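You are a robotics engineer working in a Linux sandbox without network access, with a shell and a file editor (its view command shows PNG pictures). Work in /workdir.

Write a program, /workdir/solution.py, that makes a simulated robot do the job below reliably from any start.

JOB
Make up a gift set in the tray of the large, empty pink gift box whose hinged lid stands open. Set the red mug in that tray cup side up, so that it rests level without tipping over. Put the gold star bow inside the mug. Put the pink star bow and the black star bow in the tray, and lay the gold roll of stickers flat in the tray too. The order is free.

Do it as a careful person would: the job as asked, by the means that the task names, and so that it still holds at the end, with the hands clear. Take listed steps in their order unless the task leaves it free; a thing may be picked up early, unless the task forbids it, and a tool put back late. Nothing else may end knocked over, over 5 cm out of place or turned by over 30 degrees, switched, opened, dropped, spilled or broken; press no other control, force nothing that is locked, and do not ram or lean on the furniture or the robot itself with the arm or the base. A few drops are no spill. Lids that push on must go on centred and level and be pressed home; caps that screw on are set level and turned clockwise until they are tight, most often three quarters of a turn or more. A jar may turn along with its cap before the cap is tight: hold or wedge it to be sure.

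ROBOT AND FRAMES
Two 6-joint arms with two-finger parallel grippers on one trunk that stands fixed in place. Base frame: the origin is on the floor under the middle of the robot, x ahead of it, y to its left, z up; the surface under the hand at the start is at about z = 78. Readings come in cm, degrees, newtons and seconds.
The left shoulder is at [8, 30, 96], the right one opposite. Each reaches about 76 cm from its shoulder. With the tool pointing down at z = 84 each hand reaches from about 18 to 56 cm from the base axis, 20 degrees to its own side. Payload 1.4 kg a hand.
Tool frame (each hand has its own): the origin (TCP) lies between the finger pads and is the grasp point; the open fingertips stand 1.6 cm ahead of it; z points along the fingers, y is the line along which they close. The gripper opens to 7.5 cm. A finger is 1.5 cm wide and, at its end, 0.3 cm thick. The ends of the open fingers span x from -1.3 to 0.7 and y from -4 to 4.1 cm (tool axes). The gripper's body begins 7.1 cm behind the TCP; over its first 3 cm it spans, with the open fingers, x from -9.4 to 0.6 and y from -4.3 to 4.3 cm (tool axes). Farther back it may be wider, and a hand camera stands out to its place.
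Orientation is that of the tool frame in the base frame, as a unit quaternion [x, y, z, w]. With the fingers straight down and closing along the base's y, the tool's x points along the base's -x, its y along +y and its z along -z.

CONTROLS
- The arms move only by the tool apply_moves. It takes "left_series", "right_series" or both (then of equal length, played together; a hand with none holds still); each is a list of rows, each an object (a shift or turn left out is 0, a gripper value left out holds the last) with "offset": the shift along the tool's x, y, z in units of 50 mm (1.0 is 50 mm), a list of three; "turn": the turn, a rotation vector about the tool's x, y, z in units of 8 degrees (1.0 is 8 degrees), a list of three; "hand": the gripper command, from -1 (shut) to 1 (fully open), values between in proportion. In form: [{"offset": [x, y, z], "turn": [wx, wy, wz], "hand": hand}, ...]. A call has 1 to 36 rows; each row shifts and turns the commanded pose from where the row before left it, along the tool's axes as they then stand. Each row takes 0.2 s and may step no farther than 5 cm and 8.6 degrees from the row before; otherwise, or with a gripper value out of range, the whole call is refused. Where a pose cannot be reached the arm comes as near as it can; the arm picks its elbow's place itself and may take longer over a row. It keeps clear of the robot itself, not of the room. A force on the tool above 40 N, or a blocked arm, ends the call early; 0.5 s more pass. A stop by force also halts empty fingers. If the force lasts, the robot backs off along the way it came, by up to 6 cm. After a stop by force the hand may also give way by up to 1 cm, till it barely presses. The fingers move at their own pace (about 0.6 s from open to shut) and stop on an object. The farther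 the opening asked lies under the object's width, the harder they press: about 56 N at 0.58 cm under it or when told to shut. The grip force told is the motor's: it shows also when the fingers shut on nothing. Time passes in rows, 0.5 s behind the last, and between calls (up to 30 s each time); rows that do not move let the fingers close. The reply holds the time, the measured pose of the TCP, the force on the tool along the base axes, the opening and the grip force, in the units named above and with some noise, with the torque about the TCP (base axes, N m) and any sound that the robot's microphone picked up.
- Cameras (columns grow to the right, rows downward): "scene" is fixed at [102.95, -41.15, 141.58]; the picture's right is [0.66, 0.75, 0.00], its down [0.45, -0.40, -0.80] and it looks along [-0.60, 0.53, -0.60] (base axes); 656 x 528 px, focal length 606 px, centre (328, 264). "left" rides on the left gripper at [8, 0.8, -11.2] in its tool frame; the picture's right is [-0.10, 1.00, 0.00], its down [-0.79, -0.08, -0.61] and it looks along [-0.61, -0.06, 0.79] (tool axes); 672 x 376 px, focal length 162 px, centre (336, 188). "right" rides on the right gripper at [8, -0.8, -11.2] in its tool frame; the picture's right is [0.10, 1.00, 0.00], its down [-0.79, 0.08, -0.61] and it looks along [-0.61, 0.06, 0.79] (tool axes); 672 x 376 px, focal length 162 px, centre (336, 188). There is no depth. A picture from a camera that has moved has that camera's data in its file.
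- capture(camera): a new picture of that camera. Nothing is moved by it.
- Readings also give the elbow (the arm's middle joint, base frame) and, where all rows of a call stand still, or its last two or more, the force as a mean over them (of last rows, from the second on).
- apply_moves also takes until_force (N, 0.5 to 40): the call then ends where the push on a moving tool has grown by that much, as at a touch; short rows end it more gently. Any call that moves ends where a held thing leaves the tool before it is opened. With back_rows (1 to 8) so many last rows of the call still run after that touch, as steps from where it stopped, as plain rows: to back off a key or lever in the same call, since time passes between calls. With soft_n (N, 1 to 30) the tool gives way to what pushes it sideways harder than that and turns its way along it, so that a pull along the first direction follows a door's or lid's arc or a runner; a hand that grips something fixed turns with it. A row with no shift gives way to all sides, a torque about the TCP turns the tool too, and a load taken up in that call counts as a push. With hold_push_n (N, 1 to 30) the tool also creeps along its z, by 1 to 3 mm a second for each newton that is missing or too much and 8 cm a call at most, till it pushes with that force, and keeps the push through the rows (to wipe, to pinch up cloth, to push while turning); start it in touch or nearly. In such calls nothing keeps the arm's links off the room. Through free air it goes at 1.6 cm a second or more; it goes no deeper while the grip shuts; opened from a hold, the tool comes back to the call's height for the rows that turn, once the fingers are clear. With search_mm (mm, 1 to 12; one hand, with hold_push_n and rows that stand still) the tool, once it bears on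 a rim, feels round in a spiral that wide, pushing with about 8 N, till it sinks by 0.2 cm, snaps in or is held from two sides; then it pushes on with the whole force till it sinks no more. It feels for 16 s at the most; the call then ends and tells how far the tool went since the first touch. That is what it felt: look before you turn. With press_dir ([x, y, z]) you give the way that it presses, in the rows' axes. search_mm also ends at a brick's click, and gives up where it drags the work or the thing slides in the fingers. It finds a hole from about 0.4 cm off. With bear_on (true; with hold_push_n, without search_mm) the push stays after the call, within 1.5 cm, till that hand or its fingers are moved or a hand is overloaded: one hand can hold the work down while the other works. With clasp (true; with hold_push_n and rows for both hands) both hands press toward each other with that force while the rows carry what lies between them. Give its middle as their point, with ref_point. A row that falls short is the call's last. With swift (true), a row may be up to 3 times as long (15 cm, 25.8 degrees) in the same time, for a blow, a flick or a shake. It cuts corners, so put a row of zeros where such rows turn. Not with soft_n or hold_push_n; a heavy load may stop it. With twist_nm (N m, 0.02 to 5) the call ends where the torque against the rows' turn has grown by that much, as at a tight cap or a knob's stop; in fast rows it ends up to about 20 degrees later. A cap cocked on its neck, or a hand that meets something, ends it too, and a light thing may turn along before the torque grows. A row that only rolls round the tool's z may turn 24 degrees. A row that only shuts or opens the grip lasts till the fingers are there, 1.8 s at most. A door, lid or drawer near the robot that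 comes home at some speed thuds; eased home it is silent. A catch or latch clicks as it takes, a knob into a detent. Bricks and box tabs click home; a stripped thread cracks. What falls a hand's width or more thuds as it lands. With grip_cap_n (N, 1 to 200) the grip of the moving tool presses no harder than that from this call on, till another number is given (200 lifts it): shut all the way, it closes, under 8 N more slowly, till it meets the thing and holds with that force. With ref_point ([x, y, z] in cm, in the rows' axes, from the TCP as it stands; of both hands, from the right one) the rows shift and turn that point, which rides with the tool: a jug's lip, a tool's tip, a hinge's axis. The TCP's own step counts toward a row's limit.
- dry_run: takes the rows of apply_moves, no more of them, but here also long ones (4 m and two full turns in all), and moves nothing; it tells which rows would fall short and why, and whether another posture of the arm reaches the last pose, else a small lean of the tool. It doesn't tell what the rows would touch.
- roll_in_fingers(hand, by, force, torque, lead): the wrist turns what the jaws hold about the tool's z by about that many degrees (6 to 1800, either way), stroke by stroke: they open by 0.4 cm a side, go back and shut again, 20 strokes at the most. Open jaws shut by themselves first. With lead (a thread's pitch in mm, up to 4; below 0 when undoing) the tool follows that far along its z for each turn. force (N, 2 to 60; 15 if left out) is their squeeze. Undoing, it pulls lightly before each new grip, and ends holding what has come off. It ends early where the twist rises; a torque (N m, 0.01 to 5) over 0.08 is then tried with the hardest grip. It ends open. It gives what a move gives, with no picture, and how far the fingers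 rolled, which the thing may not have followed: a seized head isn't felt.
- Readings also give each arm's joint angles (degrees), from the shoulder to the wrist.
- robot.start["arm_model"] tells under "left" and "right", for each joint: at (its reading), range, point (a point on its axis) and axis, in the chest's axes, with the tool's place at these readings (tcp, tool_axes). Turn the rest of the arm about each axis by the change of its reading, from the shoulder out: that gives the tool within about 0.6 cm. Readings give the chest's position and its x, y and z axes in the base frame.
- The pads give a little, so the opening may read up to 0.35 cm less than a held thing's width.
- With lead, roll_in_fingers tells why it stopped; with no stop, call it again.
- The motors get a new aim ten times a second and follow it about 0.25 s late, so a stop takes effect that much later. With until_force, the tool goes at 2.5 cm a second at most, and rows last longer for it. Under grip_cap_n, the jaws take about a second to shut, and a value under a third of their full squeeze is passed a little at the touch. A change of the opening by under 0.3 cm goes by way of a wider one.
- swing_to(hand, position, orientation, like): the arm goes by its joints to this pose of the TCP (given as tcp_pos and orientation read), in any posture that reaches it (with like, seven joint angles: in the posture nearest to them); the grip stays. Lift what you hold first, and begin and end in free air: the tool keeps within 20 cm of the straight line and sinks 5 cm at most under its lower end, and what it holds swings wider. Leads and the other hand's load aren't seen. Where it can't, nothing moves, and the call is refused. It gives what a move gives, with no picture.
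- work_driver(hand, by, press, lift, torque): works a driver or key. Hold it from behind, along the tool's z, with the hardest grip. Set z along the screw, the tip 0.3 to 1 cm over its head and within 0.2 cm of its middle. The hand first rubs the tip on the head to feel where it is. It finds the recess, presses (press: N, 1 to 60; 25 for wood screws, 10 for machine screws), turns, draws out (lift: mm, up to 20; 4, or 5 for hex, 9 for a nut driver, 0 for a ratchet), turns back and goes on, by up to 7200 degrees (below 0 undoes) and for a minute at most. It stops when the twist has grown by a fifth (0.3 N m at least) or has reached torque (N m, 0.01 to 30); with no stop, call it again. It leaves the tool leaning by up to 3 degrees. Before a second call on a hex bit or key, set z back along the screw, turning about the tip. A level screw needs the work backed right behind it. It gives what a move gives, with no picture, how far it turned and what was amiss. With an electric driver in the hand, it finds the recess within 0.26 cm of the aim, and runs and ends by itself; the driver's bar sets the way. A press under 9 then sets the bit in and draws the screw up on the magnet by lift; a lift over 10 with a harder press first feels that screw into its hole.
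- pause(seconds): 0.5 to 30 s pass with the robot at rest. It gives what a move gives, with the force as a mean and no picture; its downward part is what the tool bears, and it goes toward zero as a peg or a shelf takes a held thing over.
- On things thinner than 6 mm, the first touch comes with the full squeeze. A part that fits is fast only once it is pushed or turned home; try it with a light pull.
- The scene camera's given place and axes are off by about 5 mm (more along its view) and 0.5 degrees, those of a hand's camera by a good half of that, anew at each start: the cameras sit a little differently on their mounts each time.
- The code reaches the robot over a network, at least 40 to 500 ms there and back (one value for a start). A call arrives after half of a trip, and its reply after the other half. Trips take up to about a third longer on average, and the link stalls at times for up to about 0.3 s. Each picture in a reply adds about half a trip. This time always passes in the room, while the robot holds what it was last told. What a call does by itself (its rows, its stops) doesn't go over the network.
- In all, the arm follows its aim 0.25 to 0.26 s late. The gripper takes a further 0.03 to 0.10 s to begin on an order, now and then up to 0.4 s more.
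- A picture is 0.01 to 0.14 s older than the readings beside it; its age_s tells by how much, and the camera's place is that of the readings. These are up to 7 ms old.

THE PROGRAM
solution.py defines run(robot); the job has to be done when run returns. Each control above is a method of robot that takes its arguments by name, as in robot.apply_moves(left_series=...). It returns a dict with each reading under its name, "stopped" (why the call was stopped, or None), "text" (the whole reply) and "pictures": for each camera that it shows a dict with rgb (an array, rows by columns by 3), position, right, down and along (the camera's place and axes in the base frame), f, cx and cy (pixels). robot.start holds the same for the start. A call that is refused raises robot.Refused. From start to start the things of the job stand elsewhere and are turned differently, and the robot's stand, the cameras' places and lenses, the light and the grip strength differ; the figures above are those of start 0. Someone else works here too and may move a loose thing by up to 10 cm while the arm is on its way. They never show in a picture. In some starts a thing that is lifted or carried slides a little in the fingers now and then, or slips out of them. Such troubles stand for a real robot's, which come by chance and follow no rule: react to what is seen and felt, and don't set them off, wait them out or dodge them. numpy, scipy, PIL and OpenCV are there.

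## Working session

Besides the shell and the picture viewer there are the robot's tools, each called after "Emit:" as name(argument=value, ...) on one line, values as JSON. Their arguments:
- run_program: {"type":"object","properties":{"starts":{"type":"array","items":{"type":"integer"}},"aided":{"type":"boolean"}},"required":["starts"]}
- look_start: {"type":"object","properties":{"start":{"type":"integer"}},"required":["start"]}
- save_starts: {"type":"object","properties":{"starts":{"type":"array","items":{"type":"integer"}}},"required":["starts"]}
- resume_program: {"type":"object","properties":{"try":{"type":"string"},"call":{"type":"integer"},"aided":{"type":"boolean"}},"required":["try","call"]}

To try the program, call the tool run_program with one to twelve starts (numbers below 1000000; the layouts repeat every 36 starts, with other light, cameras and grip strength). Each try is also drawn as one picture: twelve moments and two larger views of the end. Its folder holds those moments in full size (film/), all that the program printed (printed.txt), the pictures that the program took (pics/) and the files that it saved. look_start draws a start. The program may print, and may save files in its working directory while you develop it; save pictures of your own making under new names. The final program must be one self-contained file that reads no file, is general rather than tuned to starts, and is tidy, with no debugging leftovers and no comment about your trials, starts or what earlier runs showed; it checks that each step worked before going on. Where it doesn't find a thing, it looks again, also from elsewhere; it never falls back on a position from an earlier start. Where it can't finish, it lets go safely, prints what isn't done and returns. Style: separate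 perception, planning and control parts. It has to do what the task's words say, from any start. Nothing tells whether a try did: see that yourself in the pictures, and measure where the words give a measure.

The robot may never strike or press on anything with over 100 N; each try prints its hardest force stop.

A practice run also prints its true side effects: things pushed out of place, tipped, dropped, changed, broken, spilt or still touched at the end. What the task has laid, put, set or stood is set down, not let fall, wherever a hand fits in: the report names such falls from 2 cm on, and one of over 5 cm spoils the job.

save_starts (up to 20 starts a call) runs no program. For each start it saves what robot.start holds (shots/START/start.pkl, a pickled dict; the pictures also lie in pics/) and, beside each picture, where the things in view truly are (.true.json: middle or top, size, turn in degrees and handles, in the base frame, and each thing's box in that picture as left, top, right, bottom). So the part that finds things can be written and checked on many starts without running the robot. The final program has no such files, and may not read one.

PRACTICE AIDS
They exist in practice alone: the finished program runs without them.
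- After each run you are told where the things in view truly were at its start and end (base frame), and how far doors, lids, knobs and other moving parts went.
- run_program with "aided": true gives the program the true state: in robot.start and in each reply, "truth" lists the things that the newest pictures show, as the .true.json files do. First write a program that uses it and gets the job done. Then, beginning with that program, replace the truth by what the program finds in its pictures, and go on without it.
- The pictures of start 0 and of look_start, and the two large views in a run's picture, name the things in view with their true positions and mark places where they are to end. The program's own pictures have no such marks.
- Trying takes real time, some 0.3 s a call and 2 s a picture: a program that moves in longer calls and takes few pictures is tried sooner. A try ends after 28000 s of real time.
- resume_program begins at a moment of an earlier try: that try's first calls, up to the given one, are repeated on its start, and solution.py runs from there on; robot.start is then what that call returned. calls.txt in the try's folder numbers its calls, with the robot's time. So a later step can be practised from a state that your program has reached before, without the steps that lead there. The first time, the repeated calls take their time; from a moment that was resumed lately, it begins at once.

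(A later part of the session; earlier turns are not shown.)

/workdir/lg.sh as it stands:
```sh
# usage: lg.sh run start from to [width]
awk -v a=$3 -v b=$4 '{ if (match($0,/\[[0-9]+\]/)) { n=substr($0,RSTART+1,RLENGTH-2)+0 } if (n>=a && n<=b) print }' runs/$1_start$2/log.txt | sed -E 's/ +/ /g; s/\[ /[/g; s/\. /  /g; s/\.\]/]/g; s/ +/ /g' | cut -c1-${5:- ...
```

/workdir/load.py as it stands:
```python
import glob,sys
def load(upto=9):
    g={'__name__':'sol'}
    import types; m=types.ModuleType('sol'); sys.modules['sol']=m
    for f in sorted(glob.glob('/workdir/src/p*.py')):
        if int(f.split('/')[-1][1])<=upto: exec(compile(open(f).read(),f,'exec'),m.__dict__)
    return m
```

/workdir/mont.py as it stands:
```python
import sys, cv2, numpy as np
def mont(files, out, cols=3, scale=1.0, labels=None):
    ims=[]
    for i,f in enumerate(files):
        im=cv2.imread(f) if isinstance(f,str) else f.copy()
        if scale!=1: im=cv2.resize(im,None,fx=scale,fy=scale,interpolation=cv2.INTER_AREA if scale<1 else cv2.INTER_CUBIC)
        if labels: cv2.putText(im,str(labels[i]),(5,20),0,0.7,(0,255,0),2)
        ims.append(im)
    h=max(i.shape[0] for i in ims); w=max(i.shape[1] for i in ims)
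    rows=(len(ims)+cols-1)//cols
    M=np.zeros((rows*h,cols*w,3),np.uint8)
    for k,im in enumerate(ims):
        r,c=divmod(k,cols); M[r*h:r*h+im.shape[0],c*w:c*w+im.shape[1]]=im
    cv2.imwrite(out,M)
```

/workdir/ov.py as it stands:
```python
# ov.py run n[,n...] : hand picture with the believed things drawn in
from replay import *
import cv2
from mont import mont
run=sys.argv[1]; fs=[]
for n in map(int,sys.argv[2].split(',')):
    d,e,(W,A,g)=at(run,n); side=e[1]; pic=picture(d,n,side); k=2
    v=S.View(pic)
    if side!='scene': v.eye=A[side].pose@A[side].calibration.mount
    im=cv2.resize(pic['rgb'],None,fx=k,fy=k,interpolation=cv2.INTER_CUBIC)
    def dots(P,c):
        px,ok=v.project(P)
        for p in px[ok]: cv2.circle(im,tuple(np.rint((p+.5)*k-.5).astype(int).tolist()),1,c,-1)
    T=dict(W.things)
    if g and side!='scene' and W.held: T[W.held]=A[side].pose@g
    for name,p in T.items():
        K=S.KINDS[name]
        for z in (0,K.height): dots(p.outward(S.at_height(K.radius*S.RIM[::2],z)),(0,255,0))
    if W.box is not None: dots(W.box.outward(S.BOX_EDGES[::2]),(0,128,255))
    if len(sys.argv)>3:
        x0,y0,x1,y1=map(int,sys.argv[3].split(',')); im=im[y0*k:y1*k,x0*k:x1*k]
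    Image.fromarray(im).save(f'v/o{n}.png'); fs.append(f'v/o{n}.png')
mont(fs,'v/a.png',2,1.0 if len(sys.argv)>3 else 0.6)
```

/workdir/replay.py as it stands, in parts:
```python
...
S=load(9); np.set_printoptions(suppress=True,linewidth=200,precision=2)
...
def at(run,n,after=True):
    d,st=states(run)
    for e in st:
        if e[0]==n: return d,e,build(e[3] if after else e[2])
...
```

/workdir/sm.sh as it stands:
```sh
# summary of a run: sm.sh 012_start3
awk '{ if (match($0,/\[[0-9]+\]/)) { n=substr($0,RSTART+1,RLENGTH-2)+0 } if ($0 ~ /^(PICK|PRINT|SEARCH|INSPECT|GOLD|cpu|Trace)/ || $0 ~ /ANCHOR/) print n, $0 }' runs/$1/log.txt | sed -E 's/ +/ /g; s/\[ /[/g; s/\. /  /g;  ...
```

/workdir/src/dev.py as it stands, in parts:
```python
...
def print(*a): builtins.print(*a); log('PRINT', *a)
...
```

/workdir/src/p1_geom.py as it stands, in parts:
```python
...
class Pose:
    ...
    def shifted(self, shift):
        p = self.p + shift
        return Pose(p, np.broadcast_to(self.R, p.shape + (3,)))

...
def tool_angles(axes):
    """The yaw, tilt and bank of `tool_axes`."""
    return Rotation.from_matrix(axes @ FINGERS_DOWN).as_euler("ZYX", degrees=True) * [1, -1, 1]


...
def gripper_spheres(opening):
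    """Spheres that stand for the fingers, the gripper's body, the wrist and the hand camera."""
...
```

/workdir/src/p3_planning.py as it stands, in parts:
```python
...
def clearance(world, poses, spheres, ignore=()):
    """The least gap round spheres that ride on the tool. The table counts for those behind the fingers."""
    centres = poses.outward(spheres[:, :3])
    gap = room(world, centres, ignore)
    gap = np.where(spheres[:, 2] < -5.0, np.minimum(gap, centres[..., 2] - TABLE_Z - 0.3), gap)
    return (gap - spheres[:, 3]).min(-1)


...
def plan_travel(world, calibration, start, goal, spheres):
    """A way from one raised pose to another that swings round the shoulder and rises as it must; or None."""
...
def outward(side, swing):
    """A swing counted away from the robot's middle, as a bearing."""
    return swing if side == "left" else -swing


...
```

Emit:
run_program(starts=[186,142,70,106], aided=true)

```text
start 186: the program ran to its end; ended at 346 s after 208 calls; force stops 0; side effects: none; picture: runs/029_start186/film.png
truly, at the start (base frame, cm): mug middle [57.4, 20.8, 82.7], turned 98.0 degrees; pink large magnetic gift box tray top [67.0, -14.0, 78.2], turned -92.0 degrees; star bow middle [37.9, 36.8, 78.9], turned 97.0 degrees; star bow middle [47.1, 4.7, 78.9], turned 83.0 degrees; star bow middle [22.6, 24.6, 79.0], turned -58.0 degrees; seal sticker roll middle [26.3, -24.4, 79.5], turned -122.0 degrees; cord offcut middle [36.9, -32.0, 78.2]; black rag middle [37.4, -8.0, 78.2]; ribbon spool middle [58.0, 54.0, 79.4], turned -164.0 degrees; large magnetic gift box middle [67.0, -14.0, 81.5], turned -92.0 degrees; gold magnetic gift box ribbon tab middle [75.8, 20.0, 79.3], turned to 0.0 degrees (shut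 -150.0, open 150.0); pink sliding gift box ribbon tab middle [78.4, 44.0, 80.3], turned to -0.0 degrees (shut -150.0, open 150.0); gold magnetic gift box lid middle [80.8, 20.0, 82.9], turned to -0.0 degrees (shut 0.0, open 125.0); sliding gift box middle [56.0, 70.0, 80.2], turned -180.0 degrees; magnetic gift box middle [82.0, 20.0, 80.5], turned -90.0 degrees
truly, at the end (base frame, cm): mug middle [61.0, -2.3, 83.0], turned 21.0 degrees; pink large magnetic gift box tray top [67.0, -14.0, 78.2], turned -92.0 degrees; star bow middle [64.2, -23.5, 79.2], turned 50.0 degrees; star bow middle [73.4, -23.7, 79.2], turned -120.0 degrees; seal sticker roll middle [63.2, -14.1, 79.8], turned 177.0 degrees; cord offcut middle [36.9, -32.0, 78.2]; ribbon spool middle [58.0, 54.0, 79.4], turned -164.0 degrees; sliding gift box middle [56.0, 70.0, 80.2], turned -180.0 degrees; smoothing block middle [56.0, 87.0, 79.1], turned -100.0 degrees
truly, parts that move: gold magnetic gift box ribbon tab turns from -150 (shut) to 150 (open) degrees: 0 at the start, 0 to 0 on the way, 0 at the end; pink sliding gift box ribbon tab turns from -150 (shut) to 150 (open) degrees: -0 at the start, -0 to -0 on the way, -0 at the end; gold magnetic gift box lid turns from 0 (shut) to 125 (open) degrees: -0 at the start, -0 to -0 on the way, -0 at the end; pink magnetic gift box ribbon tab turns from -150 (shut) to 150 (open) degrees: 0 at the start, 0 to 0 on the way, 0 at the end; pink sliding gift box drawer slides from 0 (shut) to 100 (open) mm: -0 at the start, -0 to -0 on the way, -0 at the end; pink large magnetic gift box lid turns from 0 (shut) to 125 (open) degrees: 125 at the start, 125 to 125 on the way, 125 at the end; pink large magnetic gift box ribbon tab turns from -150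 (shut) to 150 (open) degrees: -124.6 at the start, -124.6 to -124.6 on the way, -124.6 at the end
Setback: the black star bow needs another grasp
The gift set is made up.

start 142: the program ran to its end; ended at 280 s after 200 calls; force stops 0; side effects: book large was pushed out of place; picture: runs/029_start142/film.png
truly, at the start (base frame, cm): mug middle [65.9, 8.3, 82.7], turned 75.0 degrees; pink large magnetic gift box tray top [67.0, -19.0, 78.2], turned -92.0 degrees; star bow middle [39.2, 26.3, 78.9], turned -105.0 degrees; star bow middle [29.1, 11.9, 78.9], turned -103.0 degrees; star bow middle [29.0, 20.8, 78.9], turned -172.0 degrees; seal sticker roll middle [34.3, -27.4, 79.5], turned -105.0 degrees; cord offcut middle [36.9, -37.0, 78.2]; black rag middle [37.4, -13.0, 78.2]; ribbon spool middle [58.0, 49.0, 79.4], turned -164.0 degrees; large magnetic gift box middle [67.0, -19.0, 81.5], turned -92.0 degrees; sliding gift box middle [56.0, 65.0, 80.2], turned -180.0 degrees; gold magnetic gift box ribbon tab middle [75.8, 15.0, 79.3], turned to 0.0 degrees (shut -150.0, open 150.0); pink sliding gift box ribbon tab middle [78.4, 39.0, 80.3], turned to -0.0 degrees (shut -150.0, open 150.0); gold magnetic gift box lid middle [80.8, 15.0, 82.9], turned to -0.0 degrees (shut 0.0, open 125.0); pink magnetic gift box ribbon tab middle [68.3, 63.0, 79.6], turned to 0.0 degrees (shut -150.0, open 150.0)
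truly, at the end (base frame, cm): mug middle [50.4, 0.0, 83.0], turned -32.0 degrees; pink large magnetic gift box tray top [54.3, -9.7, 78.2], turned -96.0 degrees; star bow middle [48.6, 0.5, 79.9], turned 135.0 degrees; star bow middle [58.7, -19.6, 79.2], turned -165.0 degrees; star bow middle [53.6, -20.7, 79.2], turned 98.0 degrees; seal sticker roll middle [50.5, -9.6, 79.8], turned -82.0 degrees; cord offcut middle [36.9, -37.0, 78.2]; sliding gift box middle [56.0, 65.0, 80.2], turned -180.0 degrees; ribbon spool middle [58.0, 49.0, 79.4], turned -164.0 degrees; smoothing block middle [56.0, 82.0, 79.1], turned -100.0 degrees
truly, parts that move: gold magnetic gift box ribbon tab turns from -150 (shut) to 150 (open) degrees: 0 at the start, 0 to 0 on the way, 0 at the end; pink sliding gift box ribbon tab turns from -150 (shut) to 150 (open) degrees: -0 at the start, -0 to -0 on the way, -0 at the end; gold magnetic gift box lid turns from 0 (shut) to 125 (open) degrees: -0 at the start, -0 to -0 on the way, -0 at the end; pink magnetic gift box ribbon tab turns from -150 (shut) to 150 (open) degrees: 0 at the start, 0 to 0 on the way, 0 at the end; pink large magnetic gift box lid turns from 0 (shut) to 125 (open) degrees: 125 at the start, 125 to 125 on the way, 125 at the end; pink sliding gift box drawer slides from 0 (shut) to 100 (open) mm: -0 at the start, -0 to -0 on the way, -0 at the end; pink large magnetic gift box ribbon tab turns from -150 (shut) to 150 (open) degrees: -124.6 at the start, -125.3 to -121.6 on the way, -121.9 at the end
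Setback: the red mug is not where it was
The gift set is made up.

start 70: the program ran to its end; ended at 274 s after 172 calls; force stops 0; side effects: none; picture: runs/029_start70/film.png
truly, at the start (base frame, cm): mug middle [65.9, 8.3, 82.7], turned 75.0 degrees; pink large magnetic gift box tray top [67.0, -19.0, 78.2], turned -92.0 degrees; star bow middle [39.2, 26.3, 78.9], turned -105.0 degrees; star bow middle [29.1, 11.9, 78.9], turned -103.0 degrees; star bow middle [29.0, 20.8, 78.9], turned -172.0 degrees; seal sticker roll middle [34.3, -27.4, 79.5], turned -105.0 degrees; cord offcut middle [36.9, -37.0, 78.2]; black rag middle [37.4, -13.0, 78.2]; ribbon spool middle [58.0, 49.0, 79.4], turned -164.0 degrees; large magnetic gift box middle [67.0, -19.0, 81.5], turned -92.0 degrees; sliding gift box middle [56.0, 65.0, 80.2], turned -180.0 degrees; gold magnetic gift box ribbon tab middle [75.8, 15.0, 79.3], turned to 0.0 degrees (shut -150.0, open 150.0); pink sliding gift box ribbon tab middle [78.4, 39.0, 80.3], turned to -0.0 degrees (shut -150.0, open 150.0); gold magnetic gift box lid middle [80.8, 15.0, 82.9], turned to -0.0 degrees (shut 0.0, open 125.0); pink magnetic gift box ribbon tab middle [68.3, 63.0, 79.6], turned to 0.0 degrees (shut -150.0, open 150.0)
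truly, at the end (base frame, cm): mug middle [62.5, -7.6, 83.0], turned 26.0 degrees; pink large magnetic gift box tray top [67.0, -19.0, 78.2], turned -92.0 degrees; star bow middle [70.3, -24.6, 79.2], turned -136.0 degrees; star bow middle [63.1, -28.2, 79.2], turned 126.0 degrees; seal sticker roll middle [61.3, -18.8, 79.8], turned -139.0 degrees; cord offcut middle [36.9, -37.0, 78.2]; sliding gift box middle [56.0, 65.0, 80.2], turned -180.0 degrees; ribbon spool middle [58.0, 49.0, 79.4], turned -164.0 degrees; smoothing block middle [56.0, 82.0, 79.1], turned -100.0 degrees
truly, parts that move: gold magnetic gift box ribbon tab turns from -150 (shut) to 150 (open) degrees: 0 at the start, 0 to 0 on the way, 0 at the end; pink sliding gift box ribbon tab turns from -150 (shut) to 150 (open) degrees: -0 at the start, -0 to -0 on the way, -0 at the end; gold magnetic gift box lid turns from 0 (shut) to 125 (open) degrees: -0 at the start, -0 to -0 on the way, -0 at the end; pink magnetic gift box ribbon tab turns from -150 (shut) to 150 (open) degrees: 0 at the start, 0 to 0 on the way, 0 at the end; pink large magnetic gift box lid turns from 0 (shut) to 125 (open) degrees: 125 at the start, 125 to 125 on the way, 125 at the end; pink sliding gift box drawer slides from 0 (shut) to 100 (open) mm: -0 at the start, -0 to -0 on the way, -0 at the end; pink large magnetic gift box ribbon tab turns from -150 (shut) to 150 (open) degrees: -124.6 at the start, -124.6 to -124.6 on the way, -124.6 at the end
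The gift set is made up.

start 106: the program ran to its end; ended at 278 s after 194 calls; force stops 0; side effects: none; picture: runs/029_start106/film.png
truly, at the start (base frame, cm): mug middle [65.9, 8.3, 82.7], turned 75.0 degrees; pink large magnetic gift box tray top [67.0, -19.0, 78.2], turned -92.0 degrees; star bow middle [39.2, 26.3, 78.9], turned -105.0 degrees; star bow middle [29.1, 11.9, 78.9], turned -103.0 degrees; star bow middle [29.0, 20.8, 78.9], turned -172.0 degrees; seal sticker roll middle [34.3, -27.4, 79.5], turned -105.0 degrees; cord offcut middle [36.9, -37.0, 78.2]; black rag middle [37.4, -13.0, 78.2]; ribbon spool middle [58.0, 49.0, 79.4], turned -164.0 degrees; large magnetic gift box middle [67.0, -19.0, 81.5], turned -92.0 degrees; sliding gift box middle [56.0, 65.0, 80.2], turned -180.0 degrees; gold magnetic gift box ribbon tab middle [75.8, 15.0, 79.3], turned to 0.0 degrees (shut -150.0, open 150.0); pink sliding gift box ribbon tab middle [78.4, 39.0, 80.3], turned to -0.0 degrees (shut -150.0, open 150.0); gold magnetic gift box lid middle [80.8, 15.0, 82.9], turned to -0.0 degrees (shut 0.0, open 125.0); pink magnetic gift box ribbon tab middle [68.3, 63.0, 79.6], turned to 0.0 degrees (shut -150.0, open 150.0)
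truly, at the end (base frame, cm): mug middle [62.6, -7.5, 83.0], turned 24.0 degrees; pink large magnetic gift box tray top [67.0, -19.0, 78.2], turned -92.0 degrees; star bow middle [70.6, -24.5, 79.2], turned -154.0 degrees; star bow middle [63.5, -28.1, 79.2], turned 126.0 degrees; seal sticker roll middle [63.1, -19.0, 79.8], turned -120.0 degrees; cord offcut middle [36.9, -37.0, 78.2]; ribbon spool middle [58.0, 49.0, 79.4], turned -164.0 degrees
truly, parts that move: gold magnetic gift box ribbon tab turns from -150 (shut) to 150 (open) degrees: 0 at the start, 0 to 0 on the way, 0 at the end; pink sliding gift box ribbon tab turns from -150 (shut) to 150 (open) degrees: -0 at the start, -0 to -0 on the way, -0 at the end; gold magnetic gift box lid turns from 0 (shut) to 125 (open) degrees: -0 at the start, -0 to -0 on the way, -0 at the end; pink magnetic gift box ribbon tab turns from -150 (shut) to 150 (open) degrees: 0 at the start, 0 to 0 on the way, 0 at the end; pink large magnetic gift box lid turns from 0 (shut) to 125 (open) degrees: 125 at the start, 125 to 125 on the way, 125 at the end; pink large magnetic gift box ribbon tab turns from -150 (shut) to 150 (open) degrees: -124.6 at the start, -124.9 to -124.6 on the way, -124.9 at the end; pink sliding gift box drawer slides from 0 (shut) to 100 (open) mm: -0 at the start, -0 to -0 on the way, -0 at the end
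Setback: the fingers did not get the pink star bow
The gift set is made up.
```

```bash
cd /workdir && ./sm.sh 029_start142 | uniq -f1; grep -n "LOOK" runs/029_start142/log.txt | sed -E 's/ +/ /g; s/\[ /[/g' | cut -c1-190 | tail -22
```

```text
0 SEARCH ['gold roll of stickers'] set()
9 PICK gold star bow left [-8 40 0] rim 0 -> red mug [65.21 6.06 87.5 ] cost 1.5
41 PICK gold roll of stickers right [-17 35 0] rim 0 -> tray [63.18 -20.03 78.3 ] cost 1.1
68 PICK pink star bow right [60 40 -0] rim 0 -> tray [72.53 -29.59 78.3 ] cost 3.1
108 PICK black star bow right [64 35 0] rim 0 -> tray [62.2 -29.28 78.3 ] cost 0.9
153 PICK red mug left [-2 55 0] rim -1 -> tray [49.04 -0.99 78.3 ] cost 2.5
160 PRINT Setback: the red mug is not where it was
161 PICK red mug left [20 45 -0] rim 1 -> tray [49.04 -0.99 78.3 ] cost 2.2
194 INSPECT [] set()
195 GOLD True
200 PRINT The gift set is made up.
200 cpu 66.54729540400001
142:LOOK [108] scene None | red mu[65.4 5.4] black [29.4 18.7] gold r[63.4 -20.2] pink s[71.8 -29.8] h4
147:LOOK [112] right False twist [-6.9 1.6 0.2] shift [-0.46 -1.61 2.14] | red mu[65.4 5.4] black [29.6 18.3] gold r[63.4 -20.2] pink s[71.8 -29.8] h4
150:LOOK [114] right False twist [-6.9 1.6 0.2] shift [-0.46 -1.61 2.14] | red mu[65.4 5.4] black [29.5 17.4] gold r[63.4 -20.2] pink s[71.8 -29.8] h4
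157:LOOK [119] right False twist [-6.9 1.6 0.2] shift [-0.46 -1.61 2.14] | red mu[65.4 5.4] black [29.1 17.2] gold r[63.4 -20.2] pink s[71.8 -29.8] h4
174:LOOK [133] right False twist [-6.9 1.6 0.2] shift [-0.46 -1.61 2.14] grip [0.84 0. 1.92] up [0.01 -0.01 1. ] | red mu[65.4 5.4] pink s[59.4 -21.1] h4
176:LOOK [134] scene None grip [0.84 0. 1.92] up | red mu[65.4 5.4] pink s[59.4 -21.1] h4
178:LOOK [135] right True twist [-5.4 1.3 0.3] shift [-0.34 -1.1 0.74] grip [0.84 0. 1.92] up [0.04 -0. 1. ] | red mu[65.4 5.4] pink s[58.2 -21.3] h4
181:LOOK [138] right True twist [-5.2 0.8 0.2] shift [-0.17 -0.61 0.74] grip [0.84 0. 1.92] up [0.13 -0.01 0.99] | red mu[65.4 5.4] pink s[57.6 -20.8] gold r[50.6 -10.5] h4
197:LOOK [151] right True twist [-5.3 0.8 0.2] shift [-0.21 -0.64 0.78] | red mu[65.4 5.4] pink s[57.8 -20.8] gold r[50.5 -10.5] black [53.3 -21.8] h4
199:LOOK [152] scene None | red mu[65.4 5.4] pink s[57.8 -20.8] gold r[50.5 -10.5] black [53.3 -21.8] h4
205:LOOK [158] left False twist [-4. 2. -2.3] shift [-0.77 -1.61 1.17] | red mu[65.4 5.4] pink s[57.8 -20.8] gold r[50.5 -10.5] black [53.3 -21.8] h4
208:LOOK [160] left True twist [-4. 1.8 -2.1] shift [-1.05 -1.59 1.51] | red mu[63. 9.8] pink s[57.8 -20.8] gold r[50.5 -10.5] black [53.3 -21.8] h3
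212:LOOK [161] scene None | red mu[63. 9.8] pink s[57.8 -20.8] gold r[50.5 -10.5] black [53.3 -21.8] h3
217:LOOK [165] left True twist [-4.3 1.4 -2.3] shift [-0.66 -1.77 1.07] | red mu[63.5 9.6] pink s[57.8 -20.8] gold r[50.5 -10.5] black [53.3 -21.8] h2
220:LOOK [167] left False twist [-4.3 1.4 -2.3] shift [-0.66 -1.77 1.07] | red mu[63.7 9.6] pink s[57.8 -20.8] gold r[50.5 -10.5] black [53.3 -21.8] h4
235:LOOK [178] left False twist [-4.3 1.4 -2.3] shift [-0.66 -1.77 1.07] grip [5.73 -3.7 6.57] up [0.03 -0.02 1. ] | pink s[57.8 -20.8] gold r[50.5 -10.5] black [53.3 -21.8] h4
238:LOOK [181] left True twist [-4. 2.3 -2.3] shift [-0.5 -1.73 0.91] grip [5.73 -3.7 6.57] up [0.01 -0.02 1. ] | pink s[57.8 -20.8] gold r[50.5 -10.5] black [53.3 -21.8] h4
253:LOOK [193] left True twist [-4.1 2. -2.2] shift [-0.55 -1.97 0.95] | pink s[57.8 -20.8] gold r[50.5 -10.5] black [53.3 -21.8] red mu[48.8 -0.9] h4
255:LOOK [194] scene None | pink s[57.8 -20.8] gold r[50.5 -10.5] black [53.3 -21.8] red mu[48.8 -0.9] h2
258:LOOK_INTO_MUG [] set()
261:LOOK [197] left True twist [-4.3 2.6 -1.5] shift [-0.52 -2.93 -0.05] | pink s[58.4 -19.8] gold r[50.5 -10.9] black [53.6 -21.8] red mu[48.8 -0.9] h2
264:LOOK [200] scene None | pink s[58.4 -19.8] gold r[50.5 -10.9] black [53.6 -21.8] red mu[48.8 -0.9] h3
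```

View /workdir/runs/029_start142/film.png

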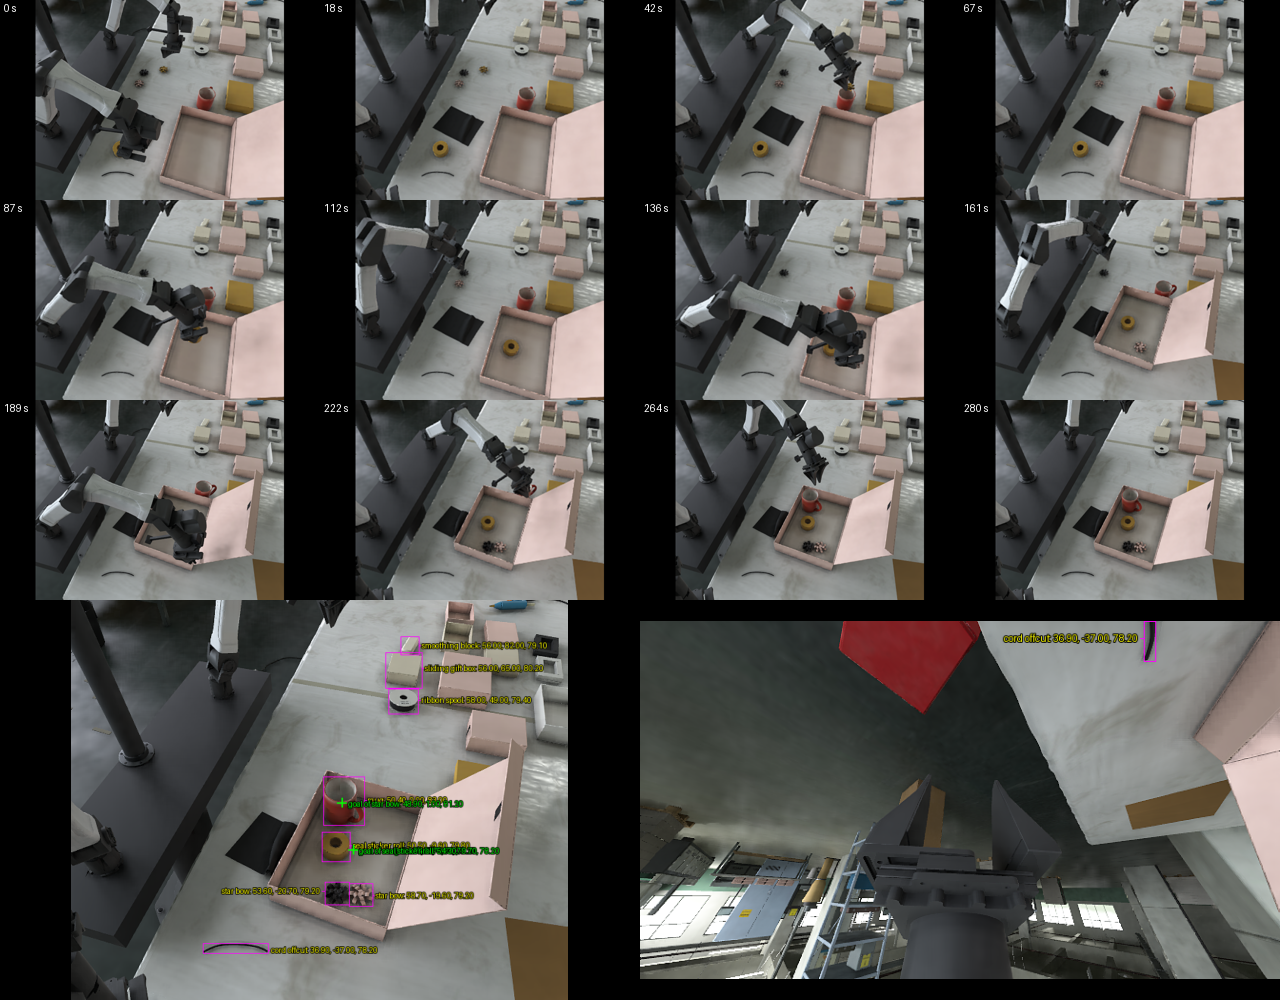

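```bash
cd /workdir && ./lg.sh 029 142 84 113 210
```

```text
 [84] t121.0 r rows 1 at [29.94 9.22 82.22] [59 42 0] lag [0.13 0.31 0.64] [0.1 -0.5 -0.7 0.7 -0.2 -0.3] F [1 1 2] w 7.53 g 0.1 
 [85] t121.8 r rows 1 at [29.63 8.88 81.23] [60 42 0] lag [-0.01 0.17 0.67] [0.2 -1 0.1 0.2 -0.3 -0.3] F [1 3 2] w 7.53 g 0.2 
 [86] t122.6 r rows 1 at [29.68 8.8 80.28] [60 42 0] lag [0.04 0.09 0.72] [0 -1.1 0.1 0.4 -0.1 -0.2] F [-1 1 2] w 7.53 g 0.0 
 lowered 4 err [-0.02 0.1 -0.11] rot 1.6
 [87] t124.7 r rows 1 at [29.66 8.79 80.06] [60 41 0] lag [0.02 0.08 0.5 ] [-0 -0.8 0.1 0.2 0.2 -0.1] F [-1 -1 0] w 4.82 g 24.8 
 [88] t125.5 r rows 1 at [29.66 8.79 80.06] [60 41 0] lag [0.02 0.08 0.5 ] [-0 -0.8 0.1 0.2 0.2 -0 ] F [0 -2 1] w 4.82 g 25.4 
 [89] t126.7 r rows 3 at [29.43 8.35 82.04] [60 39 0] lag [-0.23 -0.44 -0.82] [-0.1 0.6 0.8 -0.4 0.1 0 ] F [-1 -3 -2] w 4.82 g 24.6 
 [90] t128.1 r rows 4 at [29.81 8.99 90.72] [60 39 0] lag [0.03 -0.41 -0.78] [-0.4 0.5 0.7 -0.2 0.3 0.3] F [0 1 -3] w 4.82 g 25.3 
SET tray [72.53 -29.59 78.3 ]
 [91] t135.4 r rows 26 at [69.85 -29.71 91.15] [-0 49 1] lag [-0.26 -0.1 -0.35] [-0.1 0.8 -1.3 1.7 0.2 -0.2] F [-4 1 0] w 4.82 g 25.0 
LOOK [93] right True twist [-7 1.5 0.2] shift [-0.33 -1.44 2.2 ] grip [0.72 0 1.9 ] up [-0.18 -0.01 0.98] | red mu[65.4 5.4] black [29.4 18.7] gold r[63.4 -20.2] h3
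 truth mug[65.2 5.3 82.7] star[70.6 -29.8 91.7]tilt10<tool [0.4 0.1 0.8]> star[28.7 19.5 78.9] seal[63 -20.2 79.8]
 [94] t138.8 r rows 1 at [71.43 -29.79 91.95] [-1 55 1] lag [-0.19 -0.19 0.45] [-0.2 -0.3 -0.7 1.3 0 -0.1] F [-1 0 0] w 4.82 g 25.1 
 [95] t140.3 r rows 4 at [71.15 -29.77 86.11] [-1 54 1] lag [-0.47 -0.17 3.13] [-0.2 -2.7 -2.7 6.5 0.1 -0.1] F [-21 -0 9] w 4.82 g 24.7 
 [96] t141.4 r rows 2 at [71.92 -29.64 81.33] [-0 54 1] lag [0.09 -0.2 0.43] [-0.2 -0.1 -0.8 0.9 0.2 -0.1] F [2 0 1] w 4.8 g 24.3 
 [97] t142.2 r rows 1 at [71.59 -29.62 81.09] [-1 54 1] lag [-0.1 -0.23 -0.9 ] [-0.2 0.7 0.5 -1 -0 -0.2] F [13 0 -2] w 4.8 g 24.4 
 [98] t143.2 r rows 2 at [71.61 -29.51 82.11] [-0 54 1] lag [-0.2 -0.14 -1.15] [-0.1 1.2 -0.2 -0.1 -0.1 -0.1] F [5 0 -2] w 4.8 g 24.5 
 [99] t144.1 r rows 1 at [71.68 -29.56 82.65] [-0 55 1] lag [-0.18 -0.1 -1.2 ] [-0.1 1.4 -0.6 0.3 -0 -0.1] F [-0 -1 -1] w 4.8 g 24.4 
 settled 4 err [-0.06 -0.04 0.33] rot 0.6
 [100] t144.9 r rows 1 at [71.83 -29.51 82.73] [-0 55 1] lag [-0.03 -0.05 -0.12] [-0 0.5 -1.1 1.1 -0.1 -0.1] F [-2 -0 0] w 4.8 g 25.1 
 [101] t145.7 r rows 1 at [72.01 -29.55 82.73] [-1 56 1] lag [0.26 -0.03 0.89] [-0 -0.4 -1 0.9 0 -0.2] F [-0 -0 2] w 4.8 g 24.3 
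 [102] t146.5 r rows 1 at [71.79 -29.59 81.81] [-1 56 1] lag [0.26 -0.07 0.99] [-0.1 -0.7 -0.4 0.4 -0.1 -0.1] F [1 0 1] w 4.8 g 24.2 
 [103] t147.4 r rows 1 at [71.7 -29.53 81.02] [-0 56 1] lag [0.26 -0.01 1.04] [-0 -1 0.2 -0.2 -0.1 -0.1] F [3 -0 2] w 4.8 g 23.8 
 lowered 4 err [-0.08 -0.07 -0.04] rot 1.1
 [104] t148.4 r rows 1 at [71.68 -29.52 80.74] [-1 56 1] lag [0.24 -0 0.76] [0 -0.5 -0.4 0.3 -0.1 -0.2] F [-5 -0 2] w 6.01 g 0.1 
 [105] t149.8 r rows 3 at [71.42 -29.51 82.13] [-1 54 1] lag [-0.26 0.01 -1.41] [0 1.5 -0.5 0.2 0.1 0.3] F [-8 0 -1] w 6.01 g 0.1 
 [106] t151.3 r rows 4 at [71.39 -29.53 89.59] [-0 53 1] lag [-0.23 0.07 -1.91] [0 1.9 -0.5 0.4 0.2 -0.1] F [4 0 -1] w 6.01 g 0.0 
LOOK [107] right True twist [-6.9 1.6 0.2] shift [-0.46 -1.61 2.14] | red mu[65.4 5.4] black [29.4 18.7] gold r[63.4 -20.2] pink s[71.8 -29.8] h3
 truth mug[65.1 5.3 82.7] star[71.9 -29.5 79.2] star[28.6 19.5 78.9] seal[62.9 -20.2 79.8]
LOOK [108] scene None | red mu[65.4 5.4] black [29.4 18.7] gold r[63.4 -20.2] pink s[71.8 -29.8] h4
 truth mug[65.1 5.3 82.7] star[71.9 -29.5 79.2] star[28.6 19.5 78.9] seal[62.9 -20.2 79.8]
PICK black star bow right [64 35 0] rim 0 -> tray [62.2 -29.28 78.3 ] cost 0.9
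 [109] t156.8 r rows 1 at [71.36 -29.64 89.71] [-1 53 1] lag [-0.13 0.13 -1.73] [0.1 2.1 -1 0.5 0.1 -0.2] F [13 1 -0] w 7.51 g 0.1 
 [110] t161.4 r rows 18 at [29.47 18.26 91.9 ] [64 36 0] lag [0.36 0.07 0.4 ] [-0.3 -0.6 0.4 -0.8 -0 0.2] F [1 -0 -0] w 7.51 g 0.2 
LOOK [112] right False twist [-6.9 1.6 0.2] shift [-0.46 -1.61 2.14] | red mu[65.4 5.4] black [29.6 18.3] gold r[63.4 -20.2] pink s[71.8 -29.8] h4
 truth mug[74.4 0.9 82.7] star[72 -29.7 79.2] star[39.4 8.4 78.9] seal[63.1 -20.2 79.8]
 [113] t164.3 r rows 4 at [29.27 17.91 84.51] [64 35 0] lag [-0.1 0.14 0.85] [0.2 -0.9 -0.2 0.6 -0.2 -0.3] F [-1 1 2] w 7.51 g 0.1 
```

```bash
cd /workdir && grep "LOOK.*right" runs/029_start142/log.txt | sed -E 's/ +/ /g; s/\[ /[/g' | cut -c1-75 | head -14; grep "LOOK.*right True" runs/028_start142/log.txt | sed -E 's/ +/ /g; s/\[ /[/g' | cut -c1-75; python ov.py 029_start142 93,107
```

```text
LOOK [0] right False twist [0. 0. 0.] shift [0. 0. 0.] | red mu[65.2 6.1] g
LOOK [8] right True twist [-4.7 0.6 -0. ] shift [-0.26 -0.7 1.6 ] | red mu[
LOOK [46] right True twist [-5. 1. -0.3] shift [-0.31 -0.67 1.34] | red mu[
LOOK [48] right True twist [-4.8 1.3 -0.2] shift [-0.29 -0.73 1.26] | red m
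LOOK [59] right True twist [-5.2 0.5 0.2] shift [-0.46 -0.71 1.1 ] grip [0.
LOOK [67] right True twist [-4.8 1.6 0.4] shift [-0.3 -1.11 1.07] | red mu[
LOOK [72] right False twist [-4.8 1.6 0.4] shift [-0.3 -1.11 1.07] | red mu
LOOK [75] right False twist [-4.8 1.6 0.4] shift [-0.3 -1.11 1.07] | red mu
LOOK [79] right False twist [-4.8 1.6 0.4] shift [-0.3 -1.11 1.07] | red mu
LOOK [93] right True twist [-7. 1.5 0.2] shift [-0.33 -1.44 2.2 ] grip [0.7
LOOK [107] right True twist [-6.9 1.6 0.2] shift [-0.46 -1.61 2.14] | red m
LOOK [112] right False twist [-6.9 1.6 0.2] shift [-0.46 -1.61 2.14] | red 
LOOK [114] right False twist [-6.9 1.6 0.2] shift [-0.46 -1.61 2.14] | red 
LOOK [119] right False twist [-6.9 1.6 0.2] shift [-0.46 -1.61 2.14] | red 
LOOK [8] right True twist [-5.3 0.8 0.1] shift [-0.19 -0.92 1.24] | red mu[
LOOK [54] right True twist [-5.2 1.1 -0.2] shift [-0.2 -0.75 1.17] | red mu
LOOK [56] right True twist [-5. 1.4 -0.1] shift [-0.3 -0.72 1.23] | red mu[
LOOK [68] right True twist [-5.3 0.9 -0.1] shift [-0.5 -1.09 1.02] grip [0.
LOOK [76] right True twist [-5.3 0.7 0.1] shift [-0.47 -0.89 0.98] | red mu
LOOK [99] right True twist [-5.3 0.4 0.1] shift [-0.63 -0.44 1.07] grip [0.
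LOOK [109] right True twist [-5.3 0.5 0.2] shift [-0.74 -0.51 1.05] | red m
LOOK [145] right True twist [-5.4 0.8 0.2] shift [-0.54 -1.07 0.96] grip [0
LOOK [154] right True twist [-5.5 0.8 0. ] shift [-0.45 -1.27 0.82] | red m
LOOK [159] right True twist [-5.8 0.5 0.9] shift [-1.02 -0.86 1.02] | red m
LOOK [161] right True twist [-5.9 0.9 0.9] shift [-1.32 -0.73 1.21] | red m
LOOK [171] right True twist [-5.8 0.5 0.9] shift [-1.11 -0.89 1.4 ] grip [8
LOOK [174] right True twist [-5.7 0.8 0.3] shift [-1.28 -1.33 1.56] grip [8
LOOK [187] right True twist [-5.7 0.9 0.2] shift [-1.24 -1.12 1.66] | gold 
```

View /workdir/v/a.png

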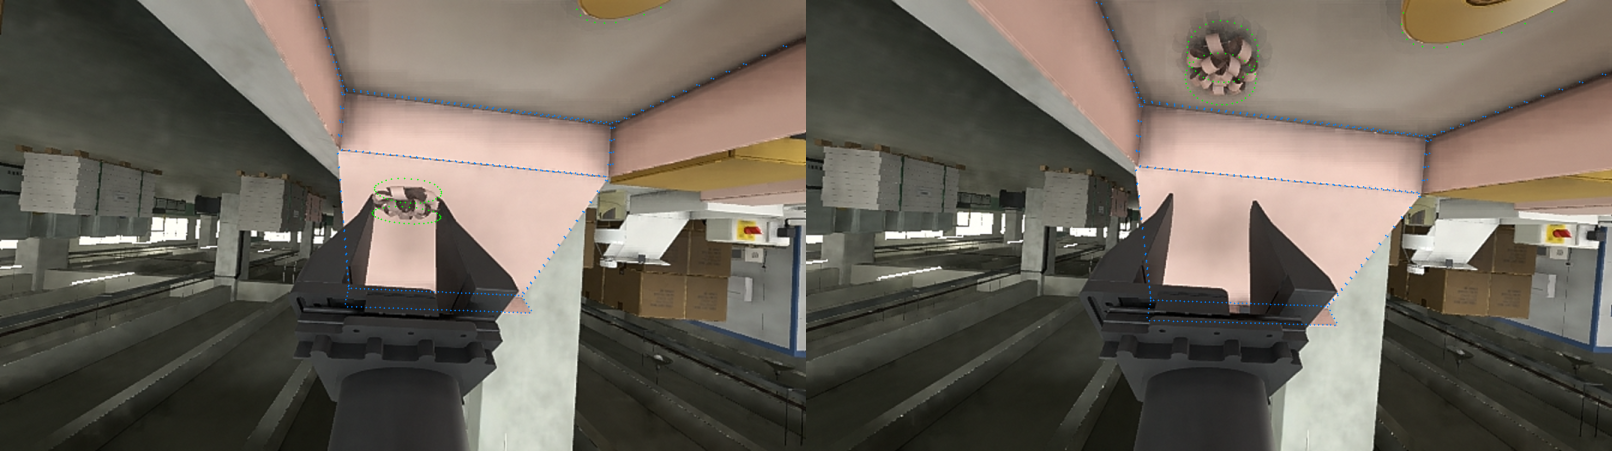

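```bash
cd /workdir && cat > t_trav.py <<'E'
from replay import *
d,e,(W,A,g)=at('029_start142',108); a=A['right']
d,e,(W2,A2,g2)=at('029_start142',112); goal=A2['right'].pose
sp=S.gripper_spheres(7.5)
p=S.plan_travel(W,a.calibration,a.pose,goal,sp)
gap=S.clearance(W,p,sp)
for k in range(0,61,3): print(k,p.p[k],S.tool_angles(p.R[k]).round(),gap[k].round(1),S.clearance(W,p[k].shifted(-2*S.UP),sp).round(1), (p[k].outward(sp[:,:3])[:,2]-sp[:,3]).min().round(1))
E
python t_trav.py
```

```text
0 [ 71.41 -29.67  89.9 ] [-0. 53.  1.] 3.0 2.3 88.5
3 [ 69.76 -26.1   90.  ] [ 3. 53.  1.] 3.0 1.9 88.6
6 [ 67.94 -22.71  90.09] [ 6. 52.  1.] 3.0 2.2 88.7
9 [ 65.99 -19.51  90.19] [ 9. 51.  1.] 3.0 3.0 88.8
12 [ 63.95 -16.48  90.29] [12. 50.  1.] 3.0 3.0 88.9
15 [ 61.85 -13.63  90.38] [16. 49.  1.] 3.0 3.0 89.0
18 [ 59.71 -10.93  90.48] [19. 48.  1.] 3.0 3.0 89.0
21 [57.55 -8.37 90.58] [22. 47.  1.] 3.0 2.7 89.1
24 [55.4  -5.94 90.67] [25. 46.  1.] 3.0 2.3 89.2
27 [53.27 -3.6  90.77] [29. 45.  1.] 3.0 2.4 89.3
30 [51.15 -1.36 90.87] [32. 45.  1.] 3.0 2.6 89.4
33 [49.05  0.82 90.96] [35. 44.  1.] 3.0 3.0 89.5
36 [46.97  2.95 91.06] [38. 43.  1.] 3.0 3.0 89.6
39 [44.89  5.04 91.16] [42. 42.  1.] 3.0 3.0 89.6
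42 [42.79  7.09 91.25] [45. 41.  1.] 3.0 3.0 89.7
45 [40.67  9.1  91.35] [48. 40.  1.] 3.0 3.0 89.8
48 [38.5  11.08 91.44] [51. 39.  1.] 3.0 3.0 89.9
51 [36.27 13.01 91.54] [55. 38.  1.] 3.0 3.0 90.0
54 [33.96 14.87 91.64] [58. 37.  0.] 3.0 3.0 90.1
57 [31.56 16.65 91.73] [61. 37.  0.] 3.0 3.0 90.2
60 [29.05 18.32 91.83] [64. 36.  0.] 3.0 3.0 90.3
```

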